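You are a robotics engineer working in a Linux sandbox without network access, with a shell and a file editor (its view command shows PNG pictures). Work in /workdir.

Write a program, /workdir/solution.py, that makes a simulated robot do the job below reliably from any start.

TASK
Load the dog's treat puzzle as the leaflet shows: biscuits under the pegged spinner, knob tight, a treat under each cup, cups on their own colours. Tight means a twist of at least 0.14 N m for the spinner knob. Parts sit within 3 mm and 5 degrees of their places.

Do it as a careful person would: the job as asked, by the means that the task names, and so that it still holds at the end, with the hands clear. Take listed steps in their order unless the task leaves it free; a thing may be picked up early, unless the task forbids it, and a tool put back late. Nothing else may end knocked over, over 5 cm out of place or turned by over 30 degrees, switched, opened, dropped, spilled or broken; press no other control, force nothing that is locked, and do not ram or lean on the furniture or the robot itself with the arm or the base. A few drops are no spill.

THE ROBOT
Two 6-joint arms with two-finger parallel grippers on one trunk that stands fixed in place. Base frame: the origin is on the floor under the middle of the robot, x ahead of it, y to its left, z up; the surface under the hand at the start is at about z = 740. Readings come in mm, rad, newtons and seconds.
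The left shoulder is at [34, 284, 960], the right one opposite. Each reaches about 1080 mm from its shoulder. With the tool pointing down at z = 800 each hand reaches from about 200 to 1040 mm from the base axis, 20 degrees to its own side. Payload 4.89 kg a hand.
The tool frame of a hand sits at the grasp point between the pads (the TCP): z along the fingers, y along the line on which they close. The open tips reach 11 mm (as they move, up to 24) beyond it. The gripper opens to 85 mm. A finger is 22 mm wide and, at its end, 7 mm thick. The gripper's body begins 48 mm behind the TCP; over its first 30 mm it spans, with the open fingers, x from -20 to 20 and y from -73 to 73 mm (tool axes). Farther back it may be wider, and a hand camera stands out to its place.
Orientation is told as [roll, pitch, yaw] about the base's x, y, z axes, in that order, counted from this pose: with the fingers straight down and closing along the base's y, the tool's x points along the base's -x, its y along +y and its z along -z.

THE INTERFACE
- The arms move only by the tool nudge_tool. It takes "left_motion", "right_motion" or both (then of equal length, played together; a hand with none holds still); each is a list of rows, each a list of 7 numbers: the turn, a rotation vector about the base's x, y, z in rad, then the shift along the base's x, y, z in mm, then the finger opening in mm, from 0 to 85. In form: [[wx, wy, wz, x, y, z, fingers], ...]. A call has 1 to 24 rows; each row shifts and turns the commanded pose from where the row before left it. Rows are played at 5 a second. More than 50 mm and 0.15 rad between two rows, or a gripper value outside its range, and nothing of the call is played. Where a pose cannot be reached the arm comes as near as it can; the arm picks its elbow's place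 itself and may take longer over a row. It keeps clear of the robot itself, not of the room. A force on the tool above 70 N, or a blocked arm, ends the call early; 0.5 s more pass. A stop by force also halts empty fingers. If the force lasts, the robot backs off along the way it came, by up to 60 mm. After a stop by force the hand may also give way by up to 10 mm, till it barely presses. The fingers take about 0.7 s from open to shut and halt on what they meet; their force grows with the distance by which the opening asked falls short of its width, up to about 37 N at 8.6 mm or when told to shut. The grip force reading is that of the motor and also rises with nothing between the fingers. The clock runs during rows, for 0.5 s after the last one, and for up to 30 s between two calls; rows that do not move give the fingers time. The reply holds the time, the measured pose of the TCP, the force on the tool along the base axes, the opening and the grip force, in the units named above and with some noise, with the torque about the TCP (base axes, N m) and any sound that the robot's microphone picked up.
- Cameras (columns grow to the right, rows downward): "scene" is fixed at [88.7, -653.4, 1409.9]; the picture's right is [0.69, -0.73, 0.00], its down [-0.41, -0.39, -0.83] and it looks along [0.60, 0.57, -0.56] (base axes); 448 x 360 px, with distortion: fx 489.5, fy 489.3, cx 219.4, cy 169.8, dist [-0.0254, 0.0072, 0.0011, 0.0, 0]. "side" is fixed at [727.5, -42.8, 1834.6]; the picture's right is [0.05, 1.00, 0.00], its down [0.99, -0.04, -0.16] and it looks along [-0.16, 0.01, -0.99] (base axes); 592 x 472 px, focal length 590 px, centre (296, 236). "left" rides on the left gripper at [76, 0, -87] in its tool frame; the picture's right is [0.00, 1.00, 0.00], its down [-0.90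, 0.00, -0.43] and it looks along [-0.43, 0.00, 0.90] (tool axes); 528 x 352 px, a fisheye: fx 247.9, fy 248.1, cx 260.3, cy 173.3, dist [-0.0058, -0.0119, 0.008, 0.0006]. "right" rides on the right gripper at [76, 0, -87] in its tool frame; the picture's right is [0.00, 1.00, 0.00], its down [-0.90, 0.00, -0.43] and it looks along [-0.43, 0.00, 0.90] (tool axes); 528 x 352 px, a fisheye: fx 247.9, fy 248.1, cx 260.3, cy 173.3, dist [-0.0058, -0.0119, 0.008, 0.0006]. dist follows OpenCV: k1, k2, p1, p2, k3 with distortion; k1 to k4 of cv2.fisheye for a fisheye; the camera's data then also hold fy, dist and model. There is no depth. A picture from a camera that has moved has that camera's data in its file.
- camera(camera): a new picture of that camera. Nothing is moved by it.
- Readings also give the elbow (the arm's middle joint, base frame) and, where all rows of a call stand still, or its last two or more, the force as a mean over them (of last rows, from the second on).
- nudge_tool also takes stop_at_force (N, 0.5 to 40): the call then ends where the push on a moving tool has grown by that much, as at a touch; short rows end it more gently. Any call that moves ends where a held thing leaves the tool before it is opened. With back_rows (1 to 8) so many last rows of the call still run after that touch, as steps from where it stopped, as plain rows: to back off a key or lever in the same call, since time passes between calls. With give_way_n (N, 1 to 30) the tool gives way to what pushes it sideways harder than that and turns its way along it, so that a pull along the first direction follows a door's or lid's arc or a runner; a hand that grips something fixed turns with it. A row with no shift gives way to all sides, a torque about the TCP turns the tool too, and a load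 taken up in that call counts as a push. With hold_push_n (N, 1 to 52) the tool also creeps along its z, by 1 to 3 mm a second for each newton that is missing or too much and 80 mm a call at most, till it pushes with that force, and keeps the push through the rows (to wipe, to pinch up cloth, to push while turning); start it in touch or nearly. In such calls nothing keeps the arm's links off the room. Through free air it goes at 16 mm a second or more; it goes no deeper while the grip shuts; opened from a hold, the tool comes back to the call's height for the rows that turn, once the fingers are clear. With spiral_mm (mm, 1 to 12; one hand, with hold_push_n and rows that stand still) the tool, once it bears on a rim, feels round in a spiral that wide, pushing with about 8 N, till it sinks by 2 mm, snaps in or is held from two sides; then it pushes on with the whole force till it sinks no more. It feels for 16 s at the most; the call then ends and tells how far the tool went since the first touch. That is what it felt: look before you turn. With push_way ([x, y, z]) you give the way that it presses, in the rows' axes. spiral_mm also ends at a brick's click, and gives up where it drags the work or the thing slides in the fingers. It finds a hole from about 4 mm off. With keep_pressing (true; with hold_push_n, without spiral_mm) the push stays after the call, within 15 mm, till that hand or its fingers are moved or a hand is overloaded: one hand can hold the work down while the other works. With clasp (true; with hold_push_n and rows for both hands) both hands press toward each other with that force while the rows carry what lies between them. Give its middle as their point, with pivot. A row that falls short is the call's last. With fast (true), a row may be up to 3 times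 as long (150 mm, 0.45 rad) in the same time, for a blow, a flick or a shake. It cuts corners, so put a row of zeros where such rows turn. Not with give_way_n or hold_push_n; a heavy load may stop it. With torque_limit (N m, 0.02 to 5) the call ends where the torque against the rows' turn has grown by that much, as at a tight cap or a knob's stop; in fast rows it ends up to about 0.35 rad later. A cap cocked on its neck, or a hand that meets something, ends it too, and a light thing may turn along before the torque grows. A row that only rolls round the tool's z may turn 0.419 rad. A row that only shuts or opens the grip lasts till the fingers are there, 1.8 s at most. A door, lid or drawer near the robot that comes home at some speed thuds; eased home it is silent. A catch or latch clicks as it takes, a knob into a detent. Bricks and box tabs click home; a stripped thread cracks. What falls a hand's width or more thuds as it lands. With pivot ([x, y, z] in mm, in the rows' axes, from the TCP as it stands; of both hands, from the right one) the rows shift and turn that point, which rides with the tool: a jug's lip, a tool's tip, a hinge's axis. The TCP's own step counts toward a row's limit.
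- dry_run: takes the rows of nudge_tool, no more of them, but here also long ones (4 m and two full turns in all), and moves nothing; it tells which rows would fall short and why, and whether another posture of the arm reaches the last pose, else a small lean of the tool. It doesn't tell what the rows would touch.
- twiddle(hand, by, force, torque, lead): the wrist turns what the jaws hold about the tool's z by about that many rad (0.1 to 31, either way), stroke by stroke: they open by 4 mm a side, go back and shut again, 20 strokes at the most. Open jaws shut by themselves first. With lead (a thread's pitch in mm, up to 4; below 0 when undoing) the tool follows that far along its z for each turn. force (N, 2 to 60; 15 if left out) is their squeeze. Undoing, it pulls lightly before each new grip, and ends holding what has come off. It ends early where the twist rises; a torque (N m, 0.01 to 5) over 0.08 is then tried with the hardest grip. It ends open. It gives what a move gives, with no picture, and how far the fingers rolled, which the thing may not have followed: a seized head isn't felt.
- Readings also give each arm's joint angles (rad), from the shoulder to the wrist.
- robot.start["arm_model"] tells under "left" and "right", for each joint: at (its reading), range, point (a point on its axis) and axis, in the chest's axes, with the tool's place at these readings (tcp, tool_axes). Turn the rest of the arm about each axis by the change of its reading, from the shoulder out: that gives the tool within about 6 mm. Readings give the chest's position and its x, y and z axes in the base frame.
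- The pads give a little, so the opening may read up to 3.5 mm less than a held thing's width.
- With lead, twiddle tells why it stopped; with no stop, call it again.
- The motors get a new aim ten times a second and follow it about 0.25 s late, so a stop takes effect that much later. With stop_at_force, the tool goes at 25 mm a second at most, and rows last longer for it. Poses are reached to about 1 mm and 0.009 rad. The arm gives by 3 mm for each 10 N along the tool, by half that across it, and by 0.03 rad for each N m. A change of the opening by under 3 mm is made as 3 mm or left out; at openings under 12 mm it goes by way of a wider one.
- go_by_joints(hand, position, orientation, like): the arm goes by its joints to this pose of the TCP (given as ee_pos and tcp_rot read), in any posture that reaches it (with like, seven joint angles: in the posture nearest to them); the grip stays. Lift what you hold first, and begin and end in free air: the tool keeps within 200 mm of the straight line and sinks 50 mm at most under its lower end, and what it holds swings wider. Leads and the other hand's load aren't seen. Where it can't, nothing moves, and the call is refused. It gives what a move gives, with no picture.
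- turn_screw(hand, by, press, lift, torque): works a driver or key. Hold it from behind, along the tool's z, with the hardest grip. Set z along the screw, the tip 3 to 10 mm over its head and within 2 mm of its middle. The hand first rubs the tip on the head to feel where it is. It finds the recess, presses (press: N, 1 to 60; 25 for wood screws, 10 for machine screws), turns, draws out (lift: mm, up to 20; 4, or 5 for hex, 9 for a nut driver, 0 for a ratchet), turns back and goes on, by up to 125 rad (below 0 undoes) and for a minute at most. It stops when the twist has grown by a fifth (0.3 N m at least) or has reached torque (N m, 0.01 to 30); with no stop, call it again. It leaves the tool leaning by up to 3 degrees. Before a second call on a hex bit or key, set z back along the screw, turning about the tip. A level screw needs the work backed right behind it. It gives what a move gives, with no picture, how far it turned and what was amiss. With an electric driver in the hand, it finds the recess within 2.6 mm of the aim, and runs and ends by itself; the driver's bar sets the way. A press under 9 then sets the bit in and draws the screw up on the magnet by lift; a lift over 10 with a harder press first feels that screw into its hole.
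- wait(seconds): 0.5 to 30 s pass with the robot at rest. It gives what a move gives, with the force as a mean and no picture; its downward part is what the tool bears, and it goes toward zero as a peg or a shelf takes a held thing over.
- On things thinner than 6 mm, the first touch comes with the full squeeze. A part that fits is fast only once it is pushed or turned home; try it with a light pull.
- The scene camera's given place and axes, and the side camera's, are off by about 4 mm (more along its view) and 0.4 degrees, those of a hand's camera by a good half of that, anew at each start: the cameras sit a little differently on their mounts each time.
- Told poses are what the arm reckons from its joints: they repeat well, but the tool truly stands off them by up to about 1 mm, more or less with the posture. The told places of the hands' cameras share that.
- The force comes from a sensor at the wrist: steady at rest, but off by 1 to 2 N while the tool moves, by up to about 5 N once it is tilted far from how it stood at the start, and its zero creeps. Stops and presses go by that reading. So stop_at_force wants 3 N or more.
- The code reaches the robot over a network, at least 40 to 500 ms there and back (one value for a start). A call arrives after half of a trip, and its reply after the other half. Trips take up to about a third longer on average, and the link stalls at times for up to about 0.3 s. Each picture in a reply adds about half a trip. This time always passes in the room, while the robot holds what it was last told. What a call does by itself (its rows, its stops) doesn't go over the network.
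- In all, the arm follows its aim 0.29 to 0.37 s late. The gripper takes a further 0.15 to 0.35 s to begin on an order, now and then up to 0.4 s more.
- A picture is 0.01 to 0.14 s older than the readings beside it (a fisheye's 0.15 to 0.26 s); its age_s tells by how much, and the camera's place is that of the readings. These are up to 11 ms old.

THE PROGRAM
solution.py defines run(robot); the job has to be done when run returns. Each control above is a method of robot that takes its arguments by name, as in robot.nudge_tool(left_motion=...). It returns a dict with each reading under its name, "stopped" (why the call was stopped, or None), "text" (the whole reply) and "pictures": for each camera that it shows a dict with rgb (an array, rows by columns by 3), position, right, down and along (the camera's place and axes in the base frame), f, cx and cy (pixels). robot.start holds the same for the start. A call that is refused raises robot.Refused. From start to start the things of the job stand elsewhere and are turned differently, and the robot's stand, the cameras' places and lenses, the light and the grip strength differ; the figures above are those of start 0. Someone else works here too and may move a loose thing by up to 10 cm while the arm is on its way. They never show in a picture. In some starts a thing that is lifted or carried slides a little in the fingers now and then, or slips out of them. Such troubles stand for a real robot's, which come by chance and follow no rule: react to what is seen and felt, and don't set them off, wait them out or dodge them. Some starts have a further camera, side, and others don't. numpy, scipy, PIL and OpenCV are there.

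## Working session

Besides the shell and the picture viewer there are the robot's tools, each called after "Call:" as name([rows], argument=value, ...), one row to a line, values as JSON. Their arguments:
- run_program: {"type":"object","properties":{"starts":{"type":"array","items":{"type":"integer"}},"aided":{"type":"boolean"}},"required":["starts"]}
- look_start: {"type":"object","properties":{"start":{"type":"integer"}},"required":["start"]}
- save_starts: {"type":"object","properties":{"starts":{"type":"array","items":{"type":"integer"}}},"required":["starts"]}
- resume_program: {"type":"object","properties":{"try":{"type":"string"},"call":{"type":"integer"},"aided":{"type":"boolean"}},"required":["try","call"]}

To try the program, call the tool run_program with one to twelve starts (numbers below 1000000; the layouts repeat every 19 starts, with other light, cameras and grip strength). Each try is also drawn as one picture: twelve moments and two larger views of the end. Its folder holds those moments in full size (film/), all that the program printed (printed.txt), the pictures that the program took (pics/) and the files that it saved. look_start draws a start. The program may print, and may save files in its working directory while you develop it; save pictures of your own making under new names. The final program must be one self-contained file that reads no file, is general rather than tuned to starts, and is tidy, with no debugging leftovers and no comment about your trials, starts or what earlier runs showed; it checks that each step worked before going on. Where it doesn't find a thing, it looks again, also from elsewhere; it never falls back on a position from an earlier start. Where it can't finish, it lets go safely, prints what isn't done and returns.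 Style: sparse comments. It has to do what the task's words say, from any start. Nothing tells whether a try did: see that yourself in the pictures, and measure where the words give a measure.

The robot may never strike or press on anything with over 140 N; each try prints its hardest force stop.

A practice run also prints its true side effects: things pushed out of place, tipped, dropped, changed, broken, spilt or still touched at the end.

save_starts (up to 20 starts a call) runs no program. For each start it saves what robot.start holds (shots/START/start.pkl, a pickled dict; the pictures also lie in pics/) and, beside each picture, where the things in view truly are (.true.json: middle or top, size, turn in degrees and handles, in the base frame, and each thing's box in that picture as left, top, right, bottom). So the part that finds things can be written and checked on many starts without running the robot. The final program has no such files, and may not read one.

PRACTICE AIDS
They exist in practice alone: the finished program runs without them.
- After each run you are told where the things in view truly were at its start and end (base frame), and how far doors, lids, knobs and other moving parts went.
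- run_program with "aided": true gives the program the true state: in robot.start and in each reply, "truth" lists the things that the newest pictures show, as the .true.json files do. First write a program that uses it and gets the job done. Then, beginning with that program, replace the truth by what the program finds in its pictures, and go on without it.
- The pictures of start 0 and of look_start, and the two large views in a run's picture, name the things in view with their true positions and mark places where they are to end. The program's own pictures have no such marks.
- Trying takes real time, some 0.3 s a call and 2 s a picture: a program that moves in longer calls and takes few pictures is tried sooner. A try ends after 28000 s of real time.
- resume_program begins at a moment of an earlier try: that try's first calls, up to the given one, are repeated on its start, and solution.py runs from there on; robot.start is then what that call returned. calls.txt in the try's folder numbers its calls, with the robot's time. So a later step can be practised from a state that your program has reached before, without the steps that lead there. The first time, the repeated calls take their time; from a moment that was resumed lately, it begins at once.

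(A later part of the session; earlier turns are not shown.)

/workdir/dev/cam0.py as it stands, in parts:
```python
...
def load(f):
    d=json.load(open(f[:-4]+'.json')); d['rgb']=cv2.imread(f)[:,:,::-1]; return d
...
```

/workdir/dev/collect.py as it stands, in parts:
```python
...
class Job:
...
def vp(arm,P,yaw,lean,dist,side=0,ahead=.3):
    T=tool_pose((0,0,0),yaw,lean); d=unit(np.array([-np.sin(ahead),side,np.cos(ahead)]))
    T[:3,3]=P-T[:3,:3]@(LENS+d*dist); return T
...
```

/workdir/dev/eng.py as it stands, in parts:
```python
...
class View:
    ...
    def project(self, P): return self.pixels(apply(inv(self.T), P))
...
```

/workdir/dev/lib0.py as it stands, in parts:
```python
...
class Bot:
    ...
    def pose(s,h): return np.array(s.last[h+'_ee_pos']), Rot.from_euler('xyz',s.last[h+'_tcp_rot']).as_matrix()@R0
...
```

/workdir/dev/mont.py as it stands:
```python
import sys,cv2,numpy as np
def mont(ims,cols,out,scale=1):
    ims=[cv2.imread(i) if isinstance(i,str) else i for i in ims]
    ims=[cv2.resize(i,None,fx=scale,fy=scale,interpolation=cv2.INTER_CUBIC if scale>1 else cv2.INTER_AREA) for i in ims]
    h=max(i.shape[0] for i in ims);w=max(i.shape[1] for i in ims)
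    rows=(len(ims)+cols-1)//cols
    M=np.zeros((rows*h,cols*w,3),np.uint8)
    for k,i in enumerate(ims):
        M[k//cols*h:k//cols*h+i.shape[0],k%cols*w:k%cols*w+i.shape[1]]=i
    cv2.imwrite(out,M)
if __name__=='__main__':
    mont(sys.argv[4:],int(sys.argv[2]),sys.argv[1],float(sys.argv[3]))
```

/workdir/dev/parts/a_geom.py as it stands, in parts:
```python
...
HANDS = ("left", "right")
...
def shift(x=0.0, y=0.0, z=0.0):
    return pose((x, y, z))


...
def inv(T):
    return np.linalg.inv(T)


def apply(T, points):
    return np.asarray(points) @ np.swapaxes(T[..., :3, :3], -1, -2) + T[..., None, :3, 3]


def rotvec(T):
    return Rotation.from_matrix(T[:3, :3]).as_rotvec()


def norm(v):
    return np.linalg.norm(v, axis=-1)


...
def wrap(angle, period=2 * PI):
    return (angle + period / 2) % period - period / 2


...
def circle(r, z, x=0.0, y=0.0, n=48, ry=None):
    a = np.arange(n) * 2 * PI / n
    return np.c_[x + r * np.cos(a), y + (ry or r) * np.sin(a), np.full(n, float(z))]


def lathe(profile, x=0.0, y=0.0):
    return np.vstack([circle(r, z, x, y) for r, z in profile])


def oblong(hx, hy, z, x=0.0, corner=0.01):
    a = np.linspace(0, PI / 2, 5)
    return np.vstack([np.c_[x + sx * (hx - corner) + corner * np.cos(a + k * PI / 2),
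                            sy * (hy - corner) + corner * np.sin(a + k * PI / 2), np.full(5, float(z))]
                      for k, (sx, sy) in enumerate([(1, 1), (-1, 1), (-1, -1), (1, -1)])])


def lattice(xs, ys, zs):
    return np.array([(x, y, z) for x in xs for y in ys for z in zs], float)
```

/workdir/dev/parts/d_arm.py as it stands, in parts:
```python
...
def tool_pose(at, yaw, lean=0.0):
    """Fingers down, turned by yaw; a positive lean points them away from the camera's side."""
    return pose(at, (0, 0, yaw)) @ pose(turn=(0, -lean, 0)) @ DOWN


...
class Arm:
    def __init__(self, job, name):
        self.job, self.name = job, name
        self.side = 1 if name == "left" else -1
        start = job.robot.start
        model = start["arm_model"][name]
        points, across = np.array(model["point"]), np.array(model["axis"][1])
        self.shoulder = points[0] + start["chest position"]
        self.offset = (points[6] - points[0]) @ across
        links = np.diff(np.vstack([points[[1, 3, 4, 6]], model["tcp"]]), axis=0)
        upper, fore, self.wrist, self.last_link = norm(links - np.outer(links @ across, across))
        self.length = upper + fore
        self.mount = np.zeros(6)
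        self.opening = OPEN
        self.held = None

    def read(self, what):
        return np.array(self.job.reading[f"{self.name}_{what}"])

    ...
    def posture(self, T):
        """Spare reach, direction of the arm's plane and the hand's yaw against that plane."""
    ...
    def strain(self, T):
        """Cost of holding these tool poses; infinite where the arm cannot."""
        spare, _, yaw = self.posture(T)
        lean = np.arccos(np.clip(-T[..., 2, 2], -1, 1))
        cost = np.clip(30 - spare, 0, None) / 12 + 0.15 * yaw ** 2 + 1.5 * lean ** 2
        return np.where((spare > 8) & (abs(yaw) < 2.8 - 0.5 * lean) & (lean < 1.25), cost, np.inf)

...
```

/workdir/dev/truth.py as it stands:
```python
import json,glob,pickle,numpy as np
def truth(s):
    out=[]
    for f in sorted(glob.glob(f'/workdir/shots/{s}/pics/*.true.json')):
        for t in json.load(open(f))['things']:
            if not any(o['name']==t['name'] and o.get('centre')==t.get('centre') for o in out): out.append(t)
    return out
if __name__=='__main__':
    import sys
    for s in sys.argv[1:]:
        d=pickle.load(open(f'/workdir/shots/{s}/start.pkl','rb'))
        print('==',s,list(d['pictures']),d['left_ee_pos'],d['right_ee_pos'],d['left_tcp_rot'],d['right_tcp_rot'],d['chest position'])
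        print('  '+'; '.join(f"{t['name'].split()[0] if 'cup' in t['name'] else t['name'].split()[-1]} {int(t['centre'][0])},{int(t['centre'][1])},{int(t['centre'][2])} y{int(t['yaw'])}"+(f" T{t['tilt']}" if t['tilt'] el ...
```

Call:
run_program(starts=[3], aided=true)

```text
start 3: the program crashed; ended at 19 s after 18 calls; force stops 0; side effects: none; picture: runs/007_start3/film.png
truly, at the start (base frame, mm): treat puzzle base middle [841.0, 3.0, 775.0], turned -90.0 degrees; bone biscuit middle [791.0, 231.0, 756.0], turned -165.0 degrees; bone biscuit middle [956.0, 314.0, 756.0], turned -130.0 degrees; bone spinner middle [679.0, 214.0, 754.0], turned -92.0 degrees; lock peg middle [963.0, 134.0, 772.0], turned 178.0 degrees; round treat middle [687.0, -294.0, 756.0], turned 180.0 degrees; red paw cup middle [702.0, -102.0, 766.0], turned 72.0 degrees; round treat middle [902.0, -206.0, 756.0], turned -113.0 degrees; orange paw cup middle [717.0, -362.0, 766.0], turned 162.0 degrees; round treat middle [721.0, -10.0, 756.0], turned 37.0 degrees; blue paw cup middle [929.0, -327.0, 766.0], turned 35.0 degrees; spinner knob middle [713.0, 93.0, 759.0], turned 13.0 degrees
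truly, at the end (base frame, mm): treat puzzle base middle [841.0, 3.0, 775.0], turned -90.0 degrees; bone biscuit middle [791.0, 231.0, 756.0], turned -165.0 degrees; bone biscuit middle [956.0, 314.0, 756.0], turned -130.0 degrees; bone spinner middle [679.0, 214.0, 754.0], turned -92.0 degrees; lock peg middle [963.0, 134.0, 772.0], turned 178.0 degrees; round treat middle [687.0, -294.0, 756.0], turned 180.0 degrees; red paw cup middle [702.0, -102.0, 766.0], turned 72.0 degrees; round treat middle [902.0, -206.0, 756.0], turned -113.0 degrees; orange paw cup middle [717.0, -362.0, 766.0], turned 162.0 degrees; round treat middle [721.0, -10.0, 756.0], turned 37.0 degrees; blue paw cup middle [929.0, -327.0, 766.0], turned 35.0 degrees; spinner knob middle [713.0, 93.0, 759.0], turned 13.0 degrees; grey feeding mat middle [831.0, 3.0, 754.0], turned -90.0 degrees; treat puzzle leaflet middle [1099.0, -38.0, 873.0], turned -89.0 degrees
Traceback (most recent call last):
  File "solution.py", line 218, in run
    a.go(T); j.look(a,'calib')
    ~~~~^^^
  File "solution.py", line 180, in go
    raise Trouble(f"{self.name} arm fell short")
<run_path>.Trouble: left arm fell short
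```

```bash
ls /workdir/runs/*start3/
```

```text
calls.txt
film
film.png
pics
printed.txt
solution.py
```

```bash
cd /workdir && tail -9 runs/007_start3/calls.txt | cut -c1-150; cat dev/parts/a_geom.py dev/parts/d_arm.py dev/collect.py > solution.py; cat >> solution.py <<'E'
def run(robot):
    j=Job(robot); a=j.arms['left']; print(robot.start['text'][:330]); print(a.posture(a.T),a.length,a.wrist,a.last_link,a.offset,a.shoulder)
    B=np.array([841,3,775.]); out=a.posture(tool_pose(B,0))[1]
    for yaw,lean,dist,ahead in ((0,.45,230,.2),(0,-.15,215,.45),(1.3,.3,200,.2),(-1.3,.3,200,.2)):
        T=vp(a,B,out+yaw,lean,dist,0,ahead)
        while not np.isfinite(a.strain(T)): T=shift(-8*np.cos(out),-8*np.sin(out))@T
        D=T@inv(a.T)
        print(T[:3,3].round(),a.posture(T),robot.dry_run(left_motion=[[*rotvec(D).tolist(),*(T[:3,3]-a.T[:3,3]).tolist(),85]])['text'][:400])
E
```

```text
10 8.2 s camera
11 9.8 s nudge_tool
12 9.9 s camera
13 13.4 s nudge_tool
14 15.5 s nudge_tool
15 15.6 s camera
16 17.6 s nudge_tool
17 18.5 s nudge_tool
18 19.4 s nudge_tool
```

Call:
resume_program(try="007_start3", call=18)

```text
start 3: the program crashed; ended at 19 s after 0 calls; force stops 0; side effects: none; picture: runs/008_start3/film.png
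truly, at the start (base frame, mm): treat puzzle base middle [841.0, 3.0, 775.0], turned -90.0 degrees; bone biscuit middle [791.0, 231.0, 756.0], turned -165.0 degrees; bone biscuit middle [956.0, 314.0, 756.0], turned -130.0 degrees; bone spinner middle [679.0, 214.0, 754.0], turned -92.0 degrees; lock peg middle [963.0, 134.0, 772.0], turned 178.0 degrees; round treat middle [687.0, -294.0, 756.0], turned 180.0 degrees; red paw cup middle [702.0, -102.0, 766.0], turned 72.0 degrees; round treat middle [902.0, -206.0, 756.0], turned -113.0 degrees; orange paw cup middle [717.0, -362.0, 766.0], turned 162.0 degrees; round treat middle [721.0, -10.0, 756.0], turned 37.0 degrees; blue paw cup middle [929.0, -327.0, 766.0], turned 35.0 degrees; spinner knob middle [713.0, 93.0, 759.0], turned 13.0 degrees
truly, at the end (base frame, mm): treat puzzle base middle [841.0, 3.0, 775.0], turned -90.0 degrees; bone biscuit middle [791.0, 231.0, 756.0], turned -165.0 degrees; bone biscuit middle [956.0, 314.0, 756.0], turned -130.0 degrees; bone spinner middle [679.0, 214.0, 754.0], turned -92.0 degrees; lock peg middle [963.0, 134.0, 772.0], turned 178.0 degrees; round treat middle [687.0, -294.0, 756.0], turned 180.0 degrees; red paw cup middle [702.0, -102.0, 766.0], turned 72.0 degrees; round treat middle [902.0, -206.0, 756.0], turned -113.0 degrees; orange paw cup middle [717.0, -362.0, 766.0], turned 162.0 degrees; round treat middle [721.0, -10.0, 756.0], turned 37.0 degrees; blue paw cup middle [929.0, -327.0, 766.0], turned 35.0 degrees; spinner knob middle [713.0, 93.0, 759.0], turned 13.0 degrees; grey feeding mat middle [831.0, 3.0, 754.0], turned -90.0 degrees; treat puzzle leaflet middle [1099.0, -38.0, 873.0], turned -89.0 degrees
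Traceback (most recent call last):
  File "solution.py", line 230, in run
    j=Job(robot); a=j.arms['left']; print(robot.start['text'][:330]); print(a.posture(a.T),a.length,a.wrist,a.last_link,a.offset,a.shoulder)
  File "solution.py", line 196, in __init__
    s.robot=robot; s.reading=robot.start; s.arms={h:Arm(s,h) for h in HANDS}; s.log=[]; s.truth=list(robot.start['truth'])
                                                                                                     ~~~~~~~~~~~^^^^^^^^^
KeyError: 'truth'
```

Call:
resume_program(try="007_start3", call=18, aided=true)

```text
start 3: the program ran to its end; ended at 20 s after 4 calls; force stops 0; side effects: none; picture: runs/009_start3/film.png
truly, at the start (base frame, mm): treat puzzle base middle [841.0, 3.0, 775.0], turned -90.0 degrees; bone biscuit middle [791.0, 231.0, 756.0], turned -165.0 degrees; bone biscuit middle [956.0, 314.0, 756.0], turned -130.0 degrees; bone spinner middle [679.0, 214.0, 754.0], turned -92.0 degrees; lock peg middle [963.0, 134.0, 772.0], turned 178.0 degrees; round treat middle [687.0, -294.0, 756.0], turned 180.0 degrees; red paw cup middle [702.0, -102.0, 766.0], turned 72.0 degrees; round treat middle [902.0, -206.0, 756.0], turned -113.0 degrees; orange paw cup middle [717.0, -362.0, 766.0], turned 162.0 degrees; round treat middle [721.0, -10.0, 756.0], turned 37.0 degrees; blue paw cup middle [929.0, -327.0, 766.0], turned 35.0 degrees; spinner knob middle [713.0, 93.0, 759.0], turned 13.0 degrees
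truly, at the end (base frame, mm): treat puzzle base middle [841.0, 3.0, 775.0], turned -90.0 degrees; bone biscuit middle [791.0, 231.0, 756.0], turned -165.0 degrees; bone biscuit middle [956.0, 314.0, 756.0], turned -130.0 degrees; bone spinner middle [679.0, 214.0, 754.0], turned -92.0 degrees; lock peg middle [963.0, 134.0, 772.0], turned 178.0 degrees; round treat middle [687.0, -294.0, 756.0], turned 180.0 degrees; red paw cup middle [702.0, -102.0, 766.0], turned 72.0 degrees; round treat middle [902.0, -206.0, 756.0], turned -113.0 degrees; orange paw cup middle [717.0, -362.0, 766.0], turned 162.0 degrees; round treat middle [721.0, -10.0, 756.0], turned 37.0 degrees; blue paw cup middle [929.0, -327.0, 766.0], turned 35.0 degrees; spinner knob middle [713.0, 93.0, 759.0], turned 13.0 degrees; grey feeding mat middle [831.0, 3.0, 754.0], turned -90.0 degrees; treat puzzle leaflet middle [1099.0, -38.0, 873.0], turned -89.0 degrees
clock: 19.4
left_ee_pos: [836.7, 4.9, 884.3]
left_tcp_rot: [0.002, 0.105, -0.339]
left_contact_force: [-0.4, 0.3, 0.2]
left_wrist_torque: [-0.06, -0.07, -0.01]
left_grip_width: 85.1
left_grasp_force: 0.0
left_joint angles: [0.339, 1.295, 0.0, 0.124, 1.312, 1.573, 0.0]
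left_elbow: [443.1, 278.0, 1076.1]
left hand out of reach, ap
(np.float64(67.78123114848029), np.float64(-0.3384000886026236), np.float64(-0.0007050080075376997)) 817.0534481160345 141.38510839317007 142.00000008592465 -134.03172 [ 59.8 420.1 960. ]
[810.  14. 913.] (np.float64(163.38872313963498), np.float64(-0.3384821230507142), np.float64(0.0)) every row is in reach
[840.   3. 883.] (np.float64(56.93007003675564), np.float64(-0.3384821230507142), np.float64(0.0)) left hand would fall short: row 1 (row 1: joint 3 at its end (1 is at the shoulder); short by 4.0 mm and 0.035 rad; no clear posture reaches the last pose from here; it does with the tool turned by [0.227, -0.471, -0.052] rad about the base axes)
[842.   5. 890.] (np.float64(84.46002329919338), np.float64(-0.3823524398736049), np.float64(1.3438703168228905)) every row is in reach
[841.   1. 890.] (np.float64(96.22164073277384), np.float64(-0.2943118124618394), np.float64(-1.3441703105888752)) every row is in reach
```

```bash
cd /workdir && python3 - <<'E'
p='dev/parts/d_arm.py'; s=open(p).read()
s=s.replace('''        links = np.diff(np.vstack([points[[1, 3, 4, 6]], model["tcp"]]), axis=0)
''','''        roll = np.array(model["axis"][6])
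        wrist = points[6] + roll * ((points[5] - points[6]) @ roll)
        links = np.diff(np.vstack([points[[1, 3, 4]], wrist, model["tcp"]]), axis=0)
''')
open(p,'w').write(s)
E
cat dev/parts/a_geom.py dev/parts/d_arm.py dev/collect.py > solution.py
```

```text
(no output)
```

Call:
run_program(starts=[3,4,5,9,16,17,18,8], aided=true)

```text
start 3: the program ran to its end; ended at 102 s after 77 calls; force stops 0; side effects: none; picture: runs/010_start3/film.png
truly, at the start (base frame, mm): treat puzzle base middle [841.0, 3.0, 775.0], turned -90.0 degrees; bone biscuit middle [791.0, 231.0, 756.0], turned -165.0 degrees; bone biscuit middle [956.0, 314.0, 756.0], turned -130.0 degrees; bone spinner middle [679.0, 214.0, 754.0], turned -92.0 degrees; lock peg middle [963.0, 134.0, 772.0], turned 178.0 degrees; round treat middle [687.0, -294.0, 756.0], turned 180.0 degrees; red paw cup middle [702.0, -102.0, 766.0], turned 72.0 degrees; round treat middle [902.0, -206.0, 756.0], turned -113.0 degrees; orange paw cup middle [717.0, -362.0, 766.0], turned 162.0 degrees; round treat middle [721.0, -10.0, 756.0], turned 37.0 degrees; blue paw cup middle [929.0, -327.0, 766.0], turned 35.0 degrees; spinner knob middle [713.0, 93.0, 759.0], turned 13.0 degrees
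truly, at the end (base frame, mm): treat puzzle base middle [841.0, 3.0, 775.0], turned -90.0 degrees; bone biscuit middle [791.0, 231.0, 756.0], turned -165.0 degrees; bone biscuit middle [956.0, 314.0, 756.0], turned -130.0 degrees; bone spinner middle [679.0, 214.0, 754.0], turned -92.0 degrees; lock peg middle [963.0, 134.0, 772.0], turned 178.0 degrees; round treat middle [687.0, -294.0, 756.0], turned 180.0 degrees; red paw cup middle [702.0, -102.0, 766.0], turned 72.0 degrees; round treat middle [902.0, -206.0, 756.0], turned -113.0 degrees; orange paw cup middle [717.0, -362.0, 766.0], turned 162.0 degrees; round treat middle [721.0, -10.0, 756.0], turned 37.0 degrees; blue paw cup middle [929.0, -327.0, 766.0], turned 35.0 degrees; spinner knob middle [713.0, 93.0, 759.0], turned 13.0 degrees
36

start 4: the program ran to its end; ended at 133 s after 77 calls; force stops 0; side effects: none; picture: runs/010_start4/film.png
truly, at the start (base frame, mm): treat puzzle base middle [790.0, 10.0, 775.0], turned -90.0 degrees; bone biscuit middle [923.0, -17.0, 756.0], turned -65.0 degrees; bone biscuit middle [667.0, 299.0, 756.0], turned -61.0 degrees; bone spinner middle [858.0, 265.0, 755.0], turned 2.0 degrees; lock peg middle [764.0, -266.0, 772.0], turned 137.0 degrees; round treat middle [671.0, -281.0, 756.0], turned 63.0 degrees; red paw cup middle [622.0, -370.0, 762.0], turned -134.0 degrees; round treat middle [623.0, -123.0, 750.0], turned -88.0 degrees; orange paw cup middle [614.0, -224.0, 762.0], turned 40.0 degrees; round treat middle [914.0, -285.0, 756.0], turned -34.0 degrees; blue paw cup middle [714.0, -175.0, 766.0], turned 78.0 degrees; spinner knob middle [669.0, 224.0, 759.0], turned -138.0 degrees; grey feeding mat middle [780.0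, 10.0, 754.0], turned -90.0 degrees
truly, at the end (base frame, mm): treat puzzle base middle [790.0, 10.0, 775.0], turned -90.0 degrees; bone biscuit middle [923.0, -17.0, 756.0], turned -65.0 degrees; bone biscuit middle [667.0, 299.0, 756.0], turned -61.0 degrees; bone spinner middle [858.0, 265.0, 755.0], turned 2.0 degrees; lock peg middle [764.0, -266.0, 772.0], turned 137.0 degrees; round treat middle [671.0, -281.0, 756.0], turned 63.0 degrees; red paw cup middle [622.0, -370.0, 762.0], turned -134.0 degrees; round treat middle [623.0, -123.0, 750.0], turned -88.0 degrees; orange paw cup middle [614.0, -224.0, 762.0], turned 40.0 degrees; round treat middle [914.0, -285.0, 756.0], turned -34.0 degrees; blue paw cup middle [800.0, -222.0, 766.0], turned 68.0 degrees; spinner knob middle [669.0, 224.0, 759.0], turned -138.0 degrees
36

start 5: the program ran to its end; ended at 102 s after 77 calls; force stops 0; side effects: none; picture: runs/010_start5/film.png
truly, at the start (base frame, mm): treat puzzle base middle [790.0, 47.0, 775.0], turned -90.0 degrees; bone biscuit middle [633.0, 206.0, 755.0], turned -136.0 degrees; bone biscuit middle [704.0, 403.0, 756.0], turned 11.0 degrees; bone spinner middle [738.0, 283.0, 755.0], turned -102.0 degrees; lock peg middle [917.0, -99.0, 772.0], turned 0.0 degrees; round treat middle [915.0, -58.0, 756.0], turned -34.0 degrees; red paw cup middle [797.0, -310.0, 766.0], turned 60.0 degrees; round treat middle [621.0, 118.0, 750.0], turned -89.0 degrees; orange paw cup middle [778.0, -157.0, 766.0], turned 96.0 degrees; round treat middle [875.0, -296.0, 756.0], turned 49.0 degrees; blue paw cup middle [652.0, -273.0, 766.0], turned 32.0 degrees; spinner knob middle [916.0, 19.0, 759.0], turned 155.0 degrees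; grey feeding mat middle [780.0, 47.0, 754.0], turned -90.0 degrees
truly, at the end (base frame, mm): treat puzzle base middle [790.0, 47.0, 775.0], turned -90.0 degrees; bone biscuit middle [633.0, 206.0, 755.0], turned -136.0 degrees; bone biscuit middle [704.0, 403.0, 756.0], turned 11.0 degrees; bone spinner middle [738.0, 283.0, 755.0], turned -102.0 degrees; lock peg middle [917.0, -99.0, 772.0], turned 0.0 degrees; round treat middle [915.0, -58.0, 756.0], turned -34.0 degrees; red paw cup middle [797.0, -310.0, 766.0], turned 60.0 degrees; round treat middle [621.0, 118.0, 750.0], turned -89.0 degrees; orange paw cup middle [778.0, -157.0, 766.0], turned 96.0 degrees; round treat middle [875.0, -296.0, 756.0], turned 49.0 degrees; blue paw cup middle [652.0, -273.0, 766.0], turned 32.0 degrees; spinner knob middle [916.0, 19.0, 759.0], turned 155.0 degrees
36

start 9: the program ran to its end; ended at 107 s after 77 calls; force stops 0; side effects: none; picture: runs/010_start9/film.png
truly, at the start (base frame, mm): treat puzzle base middle [797.0, 26.0, 775.0], turned -89.0 degrees; bone biscuit middle [652.0, 182.0, 756.0], turned -70.0 degrees; bone biscuit middle [630.0, 251.0, 753.0], turned -125.0 degrees; bone spinner middle [774.0, 346.0, 755.0], turned 156.0 degrees; lock peg middle [654.0, -22.0, 772.0], turned -41.0 degrees; round treat middle [825.0, -240.0, 756.0], turned 110.0 degrees; red paw cup middle [654.0, -295.0, 766.0], turned 56.0 degrees; round treat middle [854.0, -303.0, 756.0], turned -23.0 degrees; orange paw cup middle [925.0, -239.0, 766.0], turned -54.0 degrees; round treat middle [732.0, -165.0, 756.0], turned 77.0 degrees; blue paw cup middle [634.0, 30.0, 764.0], turned 11.0 degrees; spinner knob middle [729.0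, 242.0, 759.0], turned -129.0 degrees; grey feeding mat middle [787.0, 26.0, 754.0], turned -89.0 degrees; treat puzzle leaflet middle [1050.0, 60.0, 873.0], turned -90.0 degrees
truly, at the end (base frame, mm): treat puzzle base middle [797.0, 26.0, 775.0], turned -89.0 degrees; bone biscuit middle [652.0, 182.0, 756.0], turned -70.0 degrees; bone biscuit middle [630.0, 251.0, 753.0], turned -125.0 degrees; bone spinner middle [774.0, 346.0, 755.0], turned 156.0 degrees; lock peg middle [654.0, -22.0, 772.0], turned -41.0 degrees; round treat middle [825.0, -240.0, 756.0], turned 110.0 degrees; red paw cup middle [654.0, -295.0, 766.0], turned 56.0 degrees; round treat middle [854.0, -303.0, 756.0], turned -23.0 degrees; orange paw cup middle [925.0, -239.0, 766.0], turned -54.0 degrees; round treat middle [732.0, -165.0, 756.0], turned 77.0 degrees; blue paw cup middle [634.0, 30.0, 764.0], turned 11.0 degrees; spinner knob middle [729.0, 242.0, 759.0], turned -129.0 degrees
36

start 16: the program ran to its end; ended at 100 s after 77 calls; force stops 0; side effects: none; picture: runs/010_start16/film.png
truly, at the start (base frame, mm): treat puzzle base middle [790.0, 10.0, 775.0], turned -90.0 degrees; bone biscuit middle [645.0, -8.0, 756.0], turned 32.0 degrees; bone biscuit middle [615.0, 228.0, 750.0], turned 77.0 degrees; bone spinner middle [838.0, 309.0, 755.0], turned -79.0 degrees; lock peg middle [902.0, -242.0, 772.0], turned 25.0 degrees; round treat middle [746.0, -169.0, 756.0], turned 162.0 degrees; red paw cup middle [725.0, -363.0, 766.0], turned -121.0 degrees; round treat middle [653.0, -321.0, 756.0], turned 160.0 degrees; orange paw cup middle [824.0, -190.0, 766.0], turned 36.0 degrees; round treat middle [670.0, -86.0, 756.0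], turned -32.0 degrees; blue paw cup middle [869.0, -360.0, 766.0], turned -46.0 degrees; spinner knob middle [918.0, 19.0, 759.0], turned 98.0 degrees; grey feeding mat middle [780.0, 10.0, 754.0], turned -90.0 degrees
truly, at the end (base frame, mm): treat puzzle base middle [790.0, 10.0, 775.0], turned -90.0 degrees; bone biscuit middle [645.0, -8.0, 756.0], turned 32.0 degrees; bone biscuit middle [615.0, 228.0, 750.0], turned 77.0 degrees; bone spinner middle [838.0, 309.0, 755.0], turned -79.0 degrees; lock peg middle [902.0, -242.0, 772.0], turned 25.0 degrees; round treat middle [746.0, -169.0, 756.0], turned 162.0 degrees; red paw cup middle [725.0, -363.0, 766.0], turned -121.0 degrees; round treat middle [653.0, -321.0, 756.0], turned 160.0 degrees; orange paw cup middle [824.0, -190.0, 766.0], turned 36.0 degrees; round treat middle [670.0, -86.0, 756.0], turned -32.0 degrees; blue paw cup middle [869.0, -360.0, 766.0], turned -46.0 degrees; spinner knob middle [918.0, 19.0, 759.0], turned 98.0 degrees
36

start 17: the program ran to its end; ended at 104 s after 77 calls; force stops 0; side effects: none; picture: runs/010_start17/film.png
truly, at the start (base frame, mm): treat puzzle base middle [790.0, 110.0, 775.0], turned -90.0 degrees; bone biscuit middle [650.0, 388.0, 756.0], turned 65.0 degrees; bone biscuit middle [712.0, 489.0, 756.0], turned -134.0 degrees; bone spinner middle [828.0, 476.0, 755.0], turned -132.0 degrees; lock peg middle [921.0, 152.0, 772.0], turned 99.0 degrees; round treat middle [919.0, -138.0, 756.0], turned 53.0 degrees; red paw cup middle [761.0, -277.0, 765.0], turned -166.0 degrees; round treat middle [828.0, -122.0, 756.0], turned 171.0 degrees; orange paw cup middle [649.0, 41.0, 766.0], turned 136.0 degrees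; round treat middle [727.0, -214.0, 756.0], turned 149.0 degrees; blue paw cup middle [627.0, -124.0, 764.0], turned -17.0 degrees; spinner knob middle [837.0, 342.0, 759.0], turned 70.0 degrees; grey feeding mat middle [780.0, 110.0, 754.0], turned -90.0 degrees
truly, at the end (base frame, mm): treat puzzle base middle [790.0, 110.0, 775.0], turned -90.0 degrees; bone biscuit middle [650.0, 388.0, 756.0], turned 65.0 degrees; bone biscuit middle [712.0, 489.0, 756.0], turned -134.0 degrees; bone spinner middle [828.0, 476.0, 755.0], turned -132.0 degrees; lock peg middle [921.0, 152.0, 772.0], turned 99.0 degrees; round treat middle [919.0, -138.0, 756.0], turned 53.0 degrees; red paw cup middle [761.0, -277.0, 765.0], turned -166.0 degrees; round treat middle [828.0, -122.0, 756.0], turned 171.0 degrees; orange paw cup middle [649.0, 41.0, 766.0], turned 136.0 degrees; round treat middle [727.0, -214.0, 756.0], turned 149.0 degrees; blue paw cup middle [627.0, -124.0, 764.0], turned -17.0 degrees; spinner knob middle [837.0, 342.0, 759.0], turned 70.0 degrees
36

start 18: the program ran to its end; ended at 96 s after 77 calls; force stops 0; side effects: none; picture: runs/010_start18/film.png
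truly, at the start (base frame, mm): treat puzzle base middle [840.0, -40.0, 775.0], turned -90.0 degrees; bone biscuit middle [973.0, -64.0, 756.0], turned 103.0 degrees; bone biscuit middle [756.0, 282.0, 756.0], turned 66.0 degrees; bone spinner middle [890.0, 285.0, 755.0], turned -120.0 degrees; lock peg middle [792.0, -414.0, 772.0], turned 124.0 degrees; round treat middle [675.0, -304.0, 748.0], turned 105.0 degrees; red paw cup middle [844.0, -397.0, 766.0], turned -100.0 degrees; round treat middle [674.0, -169.0, 751.0], turned -53.0 degrees; orange paw cup middle [689.0, -110.0, 766.0], turned -90.0 degrees; round treat middle [956.0, -282.0, 756.0], turned -147.0 degrees; blue paw cup middle [788.0, -295.0, 766.0], turned 171.0 degrees; spinner knob middle [809.0, 139.0, 759.0], turned 14.0 degrees
truly, at the end (base frame, mm): treat puzzle base middle [840.0, -40.0, 775.0], turned -90.0 degrees; bone biscuit middle [973.0, -64.0, 756.0], turned 103.0 degrees; bone biscuit middle [756.0, 282.0, 756.0], turned 66.0 degrees; bone spinner middle [890.0, 285.0, 755.0], turned -120.0 degrees; lock peg middle [792.0, -414.0, 772.0], turned 124.0 degrees; round treat middle [675.0, -304.0, 748.0], turned 105.0 degrees; red paw cup middle [844.0, -397.0, 766.0], turned -100.0 degrees; round treat middle [674.0, -169.0, 751.0], turned -53.0 degrees; orange paw cup middle [689.0, -110.0, 766.0], turned -90.0 degrees; round treat middle [956.0, -282.0, 756.0], turned -147.0 degrees; blue paw cup middle [788.0, -295.0, 766.0], turned 171.0 degrees; spinner knob middle [809.0, 139.0, 759.0], turned 14.0 degrees
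36

start 8: the program ran to its end; ended at 116 s after 77 calls; force stops 0; side effects: none; picture: runs/010_start8/film.png
truly, at the start (base frame, mm): treat puzzle base middle [792.0, -4.0, 775.0], turned -175.0 degrees; bone biscuit middle [702.0, 212.0, 756.0], turned 58.0 degrees; bone biscuit middle [678.0, 302.0, 754.0], turned -108.0 degrees; bone spinner middle [929.0, 274.0, 755.0], turned -102.0 degrees; lock peg middle [952.0, -306.0, 772.0], turned -31.0 degrees; round treat middle [694.0, -128.0, 756.0], turned 177.0 degrees; red paw cup middle [881.0, -205.0, 766.0], turned 0.0 degrees; round treat middle [883.0, -419.0, 756.0], turned 9.0 degrees; orange paw cup middle [829.0, -330.0, 766.0], turned 161.0 degrees; round treat middle [885.0, -365.0, 756.0], turned 144.0 degrees; blue paw cup middle [680.0, -427.0, 762.0], turned -69.0 degrees; spinner knob middle [794.0, 289.0, 759.0], turned 144.0 degrees; grey feeding mat middle [830.0, -40.0, 754.0], turned -90.0 degrees
truly, at the end (base frame, mm): treat puzzle base middle [792.0, -4.0, 775.0], turned -175.0 degrees; bone biscuit middle [702.0, 212.0, 756.0], turned 58.0 degrees; bone biscuit middle [678.0, 302.0, 754.0], turned -108.0 degrees; bone spinner middle [929.0, 274.0, 755.0], turned -102.0 degrees; lock peg middle [952.0, -306.0, 772.0], turned -31.0 degrees; round treat middle [694.0, -128.0, 756.0], turned 177.0 degrees; red paw cup middle [881.0, -205.0, 766.0], turned 0.0 degrees; round treat middle [883.0, -419.0, 756.0], turned 9.0 degrees; orange paw cup middle [829.0, -330.0, 766.0], turned 161.0 degrees; round treat middle [885.0, -365.0, 756.0], turned 144.0 degrees; blue paw cup middle [680.0, -427.0, 762.0], turned -69.0 degrees; spinner knob middle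 [794.0, 289.0, 759.0], turned 144.0 degrees
36
```

```bash
ls -la /workdir/runs/*/data.pkl
```

```text
-rw-r--r-- 1 agent agent  9908969 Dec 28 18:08 /workdir/runs/010_start16/data.pkl
-rw-r--r-- 1 agent agent  9805604 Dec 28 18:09 /workdir/runs/010_start17/data.pkl
-rw-r--r-- 1 agent agent  9367222 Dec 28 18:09 /workdir/runs/010_start18/data.pkl
-rw-r--r-- 1 agent agent 10246017 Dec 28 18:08 /workdir/runs/010_start3/data.pkl
-rw-r--r-- 1 agent agent  9999172 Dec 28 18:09 /workdir/runs/010_start4/data.pkl
-rw-r--r-- 1 agent agent 10044737 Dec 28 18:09 /workdir/runs/010_start5/data.pkl
-rw-r--r-- 1 agent agent 10356017 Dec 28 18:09 /workdir/runs/010_start8/data.pkl
-rw-r--r-- 1 agent agent  9966726 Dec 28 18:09 /workdir/runs/010_start9/data.pkl
```

```bash
cd /workdir && mkdir -p dev/data && for d in runs/010_start*; do cp $d/data.pkl dev/data/${d##*start}.pkl; done; cat > dev/t3.py <<'E'
import pickle,glob,cv2,numpy as np
from mont import mont
ims=[]
for s,k in ((3,1),(4,2),(5,5),(8,4),(9,0),(16,3),(17,2),(18,1),(4,29)):
    log,tr=pickle.load(open(f'data/{s}.pkl','rb')); ims.append(cv2.imdecode(log[k]['pic']['rgb'],1)[:,:,::-1])
mont(ims,3,'/workdir/v/a.png')
E
cd dev && python3 t3.py; cat > t4.py <<'E'
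from eng import *; import pickle,glob
from truth import truth
import PIL.Image, PIL.ImageDraw
def tp(t): return pose(t['centre'],(0,0,np.radians(t['yaw'])))
for f in sorted(glob.glob('data/*.pkl')):
    s=int(f[5:-4]); log,_=pickle.load(open(f,'rb')); tr=truth(s); mat=[t for t in tr if 'mat' in t['name']]
    if not mat: continue
    G=apply(tp(mat[0]),lattice(np.arange(-360,361,8),np.arange(-130,131,8),[-6]))
    for t in tr:
        if t is not mat[0] and 'leaf' not in t['name']: G=G[norm(G[:,:2]-t['centre'][:2])>t['size'][0]*.7+15]
    for h in HANDS:
        o=[]
        for e in log:
            if e['hand']!=h: continue
            p=dict(e['pic']); p['rgb']=cv2.imdecode(p['rgb'],1); v=View(p,np.zeros(9)); uv=v.project(G); uv=uv[(uv[:,1]>5)&(uv[:,1]<195)&(norm(uv-v.centre)<230)].astype(int)
            if len(uv)>50: c=np.median(v.img[uv[:,1],uv[:,0]],0); o.append(f'{c[1]:.0f}/{np.log(c[0]/c[1])*100:.0f}/{np.log(c[2]/c[1])*100:.0f}')
        print(s,h,' '.join(o[:12]))
E
python3 t4.py
```

```text
16 left 120/2/-6 127/2/-5 127/2/-6 144/2/-4 138/1/-5 112/1/-6 106/2/-5 112/2/-5 132/2/-3
16 right 147/2/-4 140/1/-4 143/1/-4 128/2/-6 129/3/-5 141/2/-4 156/1/-4 142/1/-3 149/1/-3 134/1/-4 142/1/-4 140/1/-4
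17 left 115/-4/-2 129/-3/-2 128/-4/-2 123/-4/-2 124/-4/-2 129/-4/-2 123/-5/-2 123/-4/-2 115/-4/-2 131/-5/-4 110/-4/-3 107/-5/-3
17 right 112/-4/-1 104/-4/-1 111/-5/-2 120/-4/-2 115/-4/-1 113/-5/-2 126/-5/-2 118/-4/-1 102/-5/-1 110/-4/-1 122/-4/-1 110/-5/-1
4 left 106/6/-8 126/6/-7 108/5/-11 117/7/-5 101/6/-7 87/7/-8 103/6/-9 92/6/-10 93/5/-10
4 right 102/2/-3 118/2/-3 114/2/-2 98/2/-4 119/2/-3 97/2/-2 103/2/-2 93/2/-3 109/2/-4 100/3/-4 98/2/-4 103/2/-2
5 left 193/-1/3 184/0/2 170/-1/-1 187/-1/3 177/-1/3 195/1/-4 180/-1/3
5 right 170/-1/2 153/-2/1 165/-1/2 168/-1/1 185/-1/1 152/-2/1 183/-2/1 138/-1/1 168/-2/1 156/-2/1 157/-1/1 180/-2/2
8 left 154/-1/-1 140/-1/0 142/4/-3 150/-1/-1 135/-2/0 108/-1/-0 120/-2/-1 120/-3/-1 110/-2/-1
8 right 150/1/-1 141/1/-1 120/2/-1 125/7/-3 149/2/-1 124/1/-2 135/1/-1 132/2/-1 133/1/-1 129/2/-2 136/2/-1 137/1/-2
9 left 137/0/-4 141/0/-4 143/1/-5 143/1/-4 145/0/-3
9 right 136/8/-7 138/7/-7 140/8/-7 139/10/-9 139/8/-7 144/7/-6 139/8/-6 140/8/-7 131/7/-6 143/8/-7 134/8/-7 132/8/-7
```

View /workdir/v/a.png

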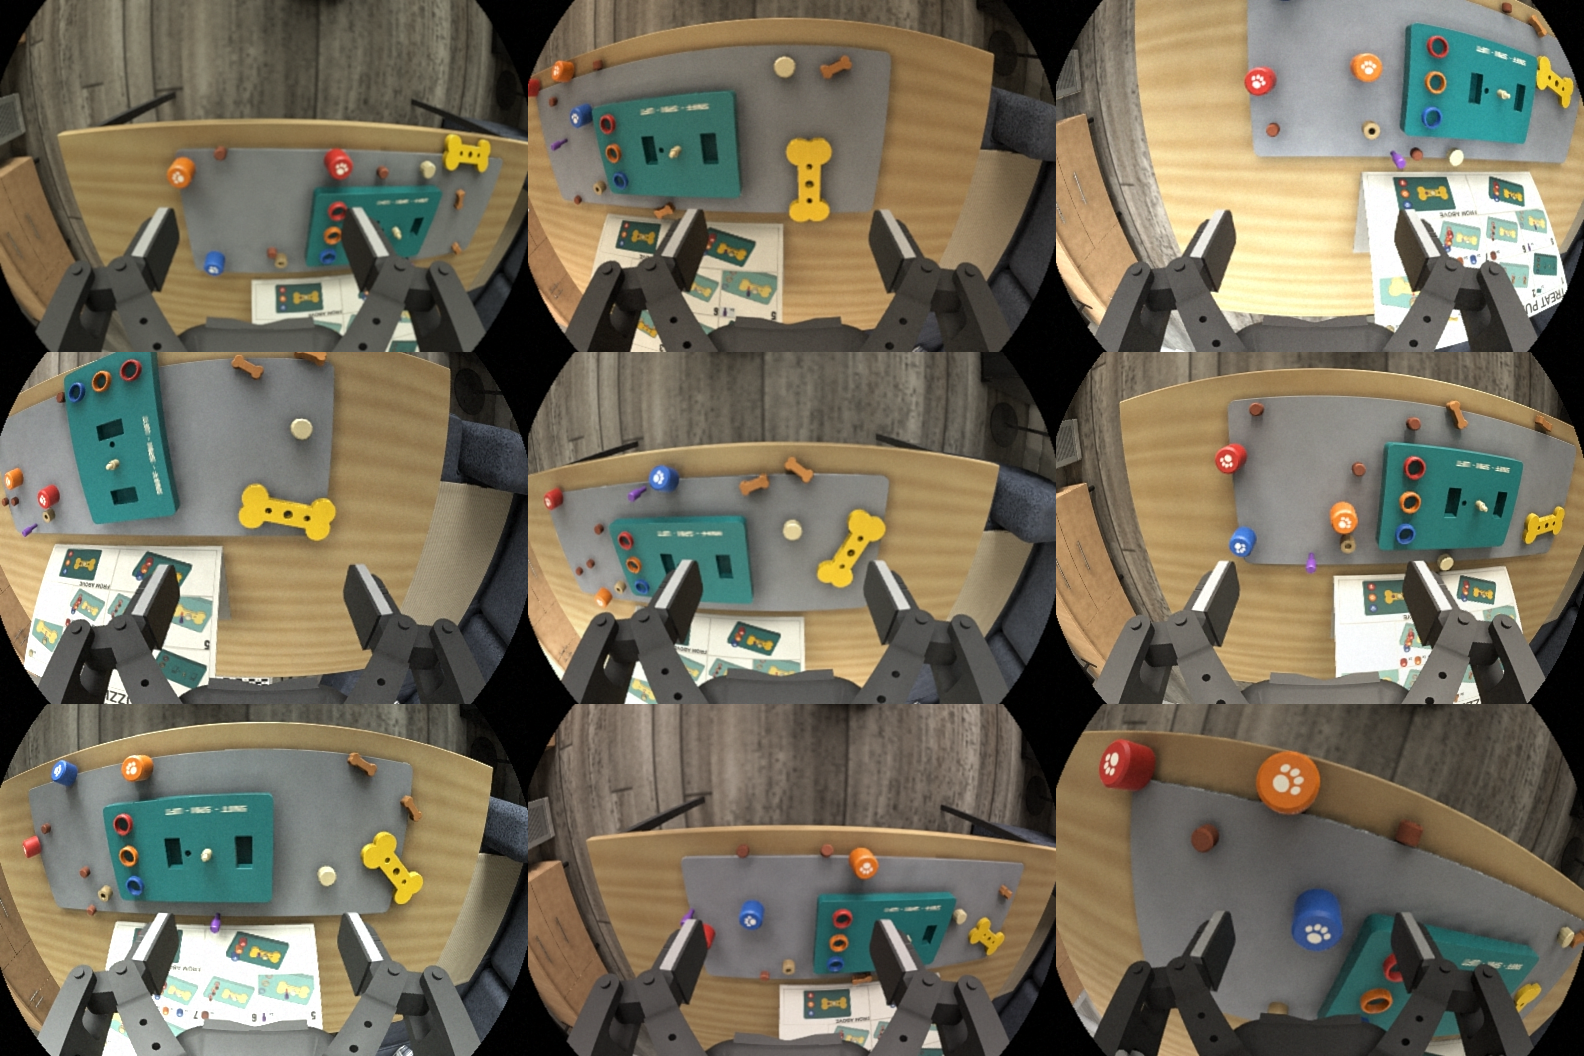

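```bash
cd /workdir && cat > dev/parts/b_models.py <<'E'
# ---------------------------------------------------------------- models

class Shape:
    """Convex solids with their colours, and marks (loop, +1 if light or -1 if dark) on faces."""

    def __init__(self, solids, colours, marks=(), step=1.5, slab=False):
        self.solids, self.marks, self.step, self.slab = solids, marks, step, slab
        self.colours = [colours] * len(solids) if isinstance(colours, str) else colours
        self.points = np.vstack(solids)


def bone(colour, half, x, y, r, waist, holes=(), step=1.5):
    lobes = [lathe([(r, -half), (r, half - 0.4), (r - 0.4, half)], a * x, b * y) for a in (-1, 1) for b in (-1, 1)]
    marks = [(circle(radius, s * half, at), -1) for at, radius in holes for s in (-1, 1)]
    return Shape(lobes + [lattice([-x, x], [-waist, waist], [-half, half])], colour, marks, step)


def cup(colour):
    return Shape([lathe([(20.9, -18), (20.5, 15.2), (18.3, 18)])], colour, step=2)


def base_shape(collars):
    slab = np.vstack([oblong(140, 88, z, corner=12) for z in (-BASE_HEIGHT, -0.4)])
    rings = [lathe([(16.6, 0), (16.6, 8.7), (15.2, 10)], *at) for at in COLLARS]
    post = [lathe([(7, 0), (7, 14), (6, 15)], POST), lathe([(3.8, 15), (3.8, 25.2), (3, 26)], POST)]
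    marks = [(oblong(13.05, 26, 0, x, 1), -1) for x in WELLS] + [(circle(5.15, 0, PEG_HOLE), -1)]
    return Shape([slab] + rings + post, ["base", *collars, "knob", "knob"], marks, 2.5, slab=True)


# The base's frame lies in the middle of its top face, with x toward the collars.
BASE_HEIGHT = 28.0
POST, PEG_HOLE, WELLS = -40.0, -8.0, (-96.0, 16.0)
COLLARS = [(98.0, 55.0), (98.0, 0.0), (98.0, -55.0)]
MAT_HALF, MAT_THICKNESS, TABLE_HEIGHT = (380.0, 145.0), 8.0, 740.0
CUPS = ("blue", "orange", "red")
SHAPES = {
    "biscuit": bone("biscuit", 8, 16.7, 4.0, 6.15, 6.3, step=1.2),
    "spinner": bone("spinner", 7, 56, 15, 20.9, 18, [(0, 7.3), (-32, 5.15), (32, 5.15)], 2.5),
    "knob": Shape([lathe([(10, -11), (10, -4.5)]), lathe([(14.9, -4.5), (14.9, 9.5), (13.4, 11)])], "knob"),
    "peg": Shape([lathe([(3.5, -24.5), (4.5, -23.3), (4.5, 2.7)]), lathe([(8, 2.7), (8, 22.5), (6, 24.5)])], "peg"),
    "treat": Shape([lathe([(9.2, -8.5), (10, -7.5), (10, 6.8), (8.3, 8.5)])], "treat", step=1.0),
    "holder": Shape([lathe([(12, -10), (12, 9), (11, 10)])], "wood", [(circle(5, 10), -1)]),
    **{colour: cup(colour) for colour in CUPS},
}
PAW = [(0, -4.3, 5.8, 5.0)] + [(s * x, y, 2.5, 3.2) for s in (-1, 1) for x, y in ((2.85, 6.4), (7.9, 2.0))]


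E
cat > dev/t5.py <<'E'
for f in ('a_geom','b_models'): exec(open(f'/workdir/dev/parts/{f}.py').read())
from eng import View
import pickle,glob
from truth import truth
def tp(t): return pose(t['centre'],(0,0,np.radians(t['yaw'])))
def kind(t): return t['name'].split()[0] if 'cup' in t['name'] else t['name'].split()[-1]
S={}
def views():
    for f in sorted(glob.glob('data/*.pkl')):
        log,_=pickle.load(open(f,'rb'))
        for e in log:
            p=dict(e['pic']); p['rgb']=cv2.imdecode(p['rgb'],1); yield int(f[5:-4]),View(p,np.zeros(9))
    for s in range(38):
        d=pickle.load(open(f'../shots/{s}/start.pkl','rb'))
        for h in HANDS: yield s,View(d['pictures'][h],np.zeros(9))
def vis(v,uv): return (uv[:,1]>5)&(uv[:,1]<195)&(norm(uv-v.centre)<230)
for s,v in views():
    tr=truth(s); b=[t for t in tr if 'base' in t['name']][0]; mat=[t for t in tr if 'mat' in t['name']]
    M=tp(mat[0]) if mat else shift(-10,0,-21)@tp(b)
    def free(G):
        for t in tr:
            if kind(t) not in('mat','leaflet'): G=G[norm(G[:,:2]-t['centre'][:2])>t['size'][0]*.7+15]
        return G
    def px(G): uv=v.project(G); uv=uv[vis(v,uv)].astype(int); return v.img[uv[:,1],uv[:,0]]
    m=px(free(apply(M,lattice(np.arange(-360,361,8),np.arange(-130,131,8),[-6]))))
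    if len(m)<50: continue
    c=np.median(m,0); add=lambda k,p:S.setdefault(k,[]).append(p[np.random.permutation(len(p))[:150]]/c*128)
    add('mat',m); add('wood',px(free(apply(M,lattice([*range(-520,-400,8),*range(400,520,8)],np.arange(-130,231,8),[-14])))))
    add('base',px(apply(tp(b),lattice(np.arange(-120,60,6),[-50,-40,40,50,60,70],[1]))))
    for t in tr:
        k=kind(t)
        if k in SHAPES and not (s==4 and k=='blue') and vis(v,v.project([t['centre']]))[0]:
            mk=np.zeros(v.img.shape[:2],np.uint8)
            if t['tilt']>5: continue
            for so in SHAPES[k].solids: cv2.fillConvexPoly(mk,cv2.convexHull(v.project(apply(tp(t),so)).round().astype(np.int32)),1)
            mk[195:]=0; d=ndimage.distance_transform_edt(mk); add(k,v.img[d>min(d.max()*.6,2.8*248/norm(v.T[:3,3]-t['centre'])+1.5)])
from PIL import Image
im=np.full((900,1100,3),255,np.uint8)
for k,p in S.items():
    p=np.vstack(p); sm=p.sum(1)+20; u=(p[:,0]-p[:,1])/sm; w=(p[:,1]-p[:,2])/sm; h=np.degrees(np.arctan2(w,u)); hm=np.degrees(np.arctan2(np.median(w),np.median(u))); h=hm+wrap(h-hm,360)
    q=lambda a,n:np.percentile(a,[3,16,50,84,97]).round(n).tolist()
    print(k,len(p),'hue',q(h,0),'sat',q(np.hypot(u,w),2),'lum',q(np.log(sm/404),2))
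    i=np.random.permutation(len(p))[:4000]
    im[np.clip(450-w[i]*1000,0,899).astype(int),np.clip(400+u[i]*1000,0,1099).astype(int)]=np.clip(np.median(p,0)*.85,0,255)
Image.fromarray(im).save('/workdir/v/a.png')
E
cd dev && python3 t5.py
```

```text
mat 41120 hue [-301.0, -248.0, -133.0, -21.0, 31.0] sat [0.0, 0.0, 0.0, 0.01, 0.02] lum [-0.19, -0.06, 0.0, 0.05, 0.12]
wood 33033 hue [52.0, 55.0, 58.0, 60.0, 63.0] sat [0.11, 0.11, 0.12, 0.13, 0.14] lum [-0.2, -0.1, -0.0, 0.09, 0.19]
base 15140 hue [176.0, 178.0, 179.0, 180.0, 182.0] sat [0.19, 0.21, 0.24, 0.26, 0.27] lum [-0.53, -0.42, -0.35, -0.25, -0.2]
biscuit 18239 hue [37.0, 39.0, 41.0, 43.0, 46.0] sat [0.14, 0.18, 0.2, 0.21, 0.24] lum [-1.13, -0.42, -0.13, -0.03, 0.12]
treat 29568 hue [15.0, 18.0, 20.0, 21.0, 27.0] sat [0.1, 0.18, 0.21, 0.22, 0.24] lum [-1.36, -0.72, -0.41, -0.29, -0.07]
red 11467 hue [2.0, 3.0, 4.0, 9.0, 47.0] sat [0.03, 0.16, 0.38, 0.42, 0.44] lum [-0.92, -0.46, -0.23, 0.18, 0.54]
spinner 6300 hue [70.0, 72.0, 74.0, 76.0, 82.0] sat [0.21, 0.27, 0.31, 0.33, 0.37] lum [-0.7, -0.09, 0.09, 0.18, 0.27]
orange 13200 hue [29.0, 34.0, 38.0, 45.0, 71.0] sat [0.03, 0.12, 0.27, 0.33, 0.35] lum [-0.76, -0.31, 0.02, 0.35, 0.57]
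blue 7500 hue [-166.0, -119.0, -117.0, -114.0, -104.0] sat [0.01, 0.08, 0.23, 0.25, 0.27] lum [-0.92, -0.42, -0.19, 0.2, 0.54]
peg 8693 hue [-65.0, -63.0, -61.0, -59.0, -52.0] sat [0.09, 0.21, 0.25, 0.26, 0.28] lum [-0.86, -0.49, -0.12, 0.11, 0.35]
knob 14976 hue [64.0, 68.0, 71.0, 76.0, 89.0] sat [0.04, 0.07, 0.09, 0.09, 0.1] lum [-0.61, 0.11, 0.32, 0.41, 0.58]
```

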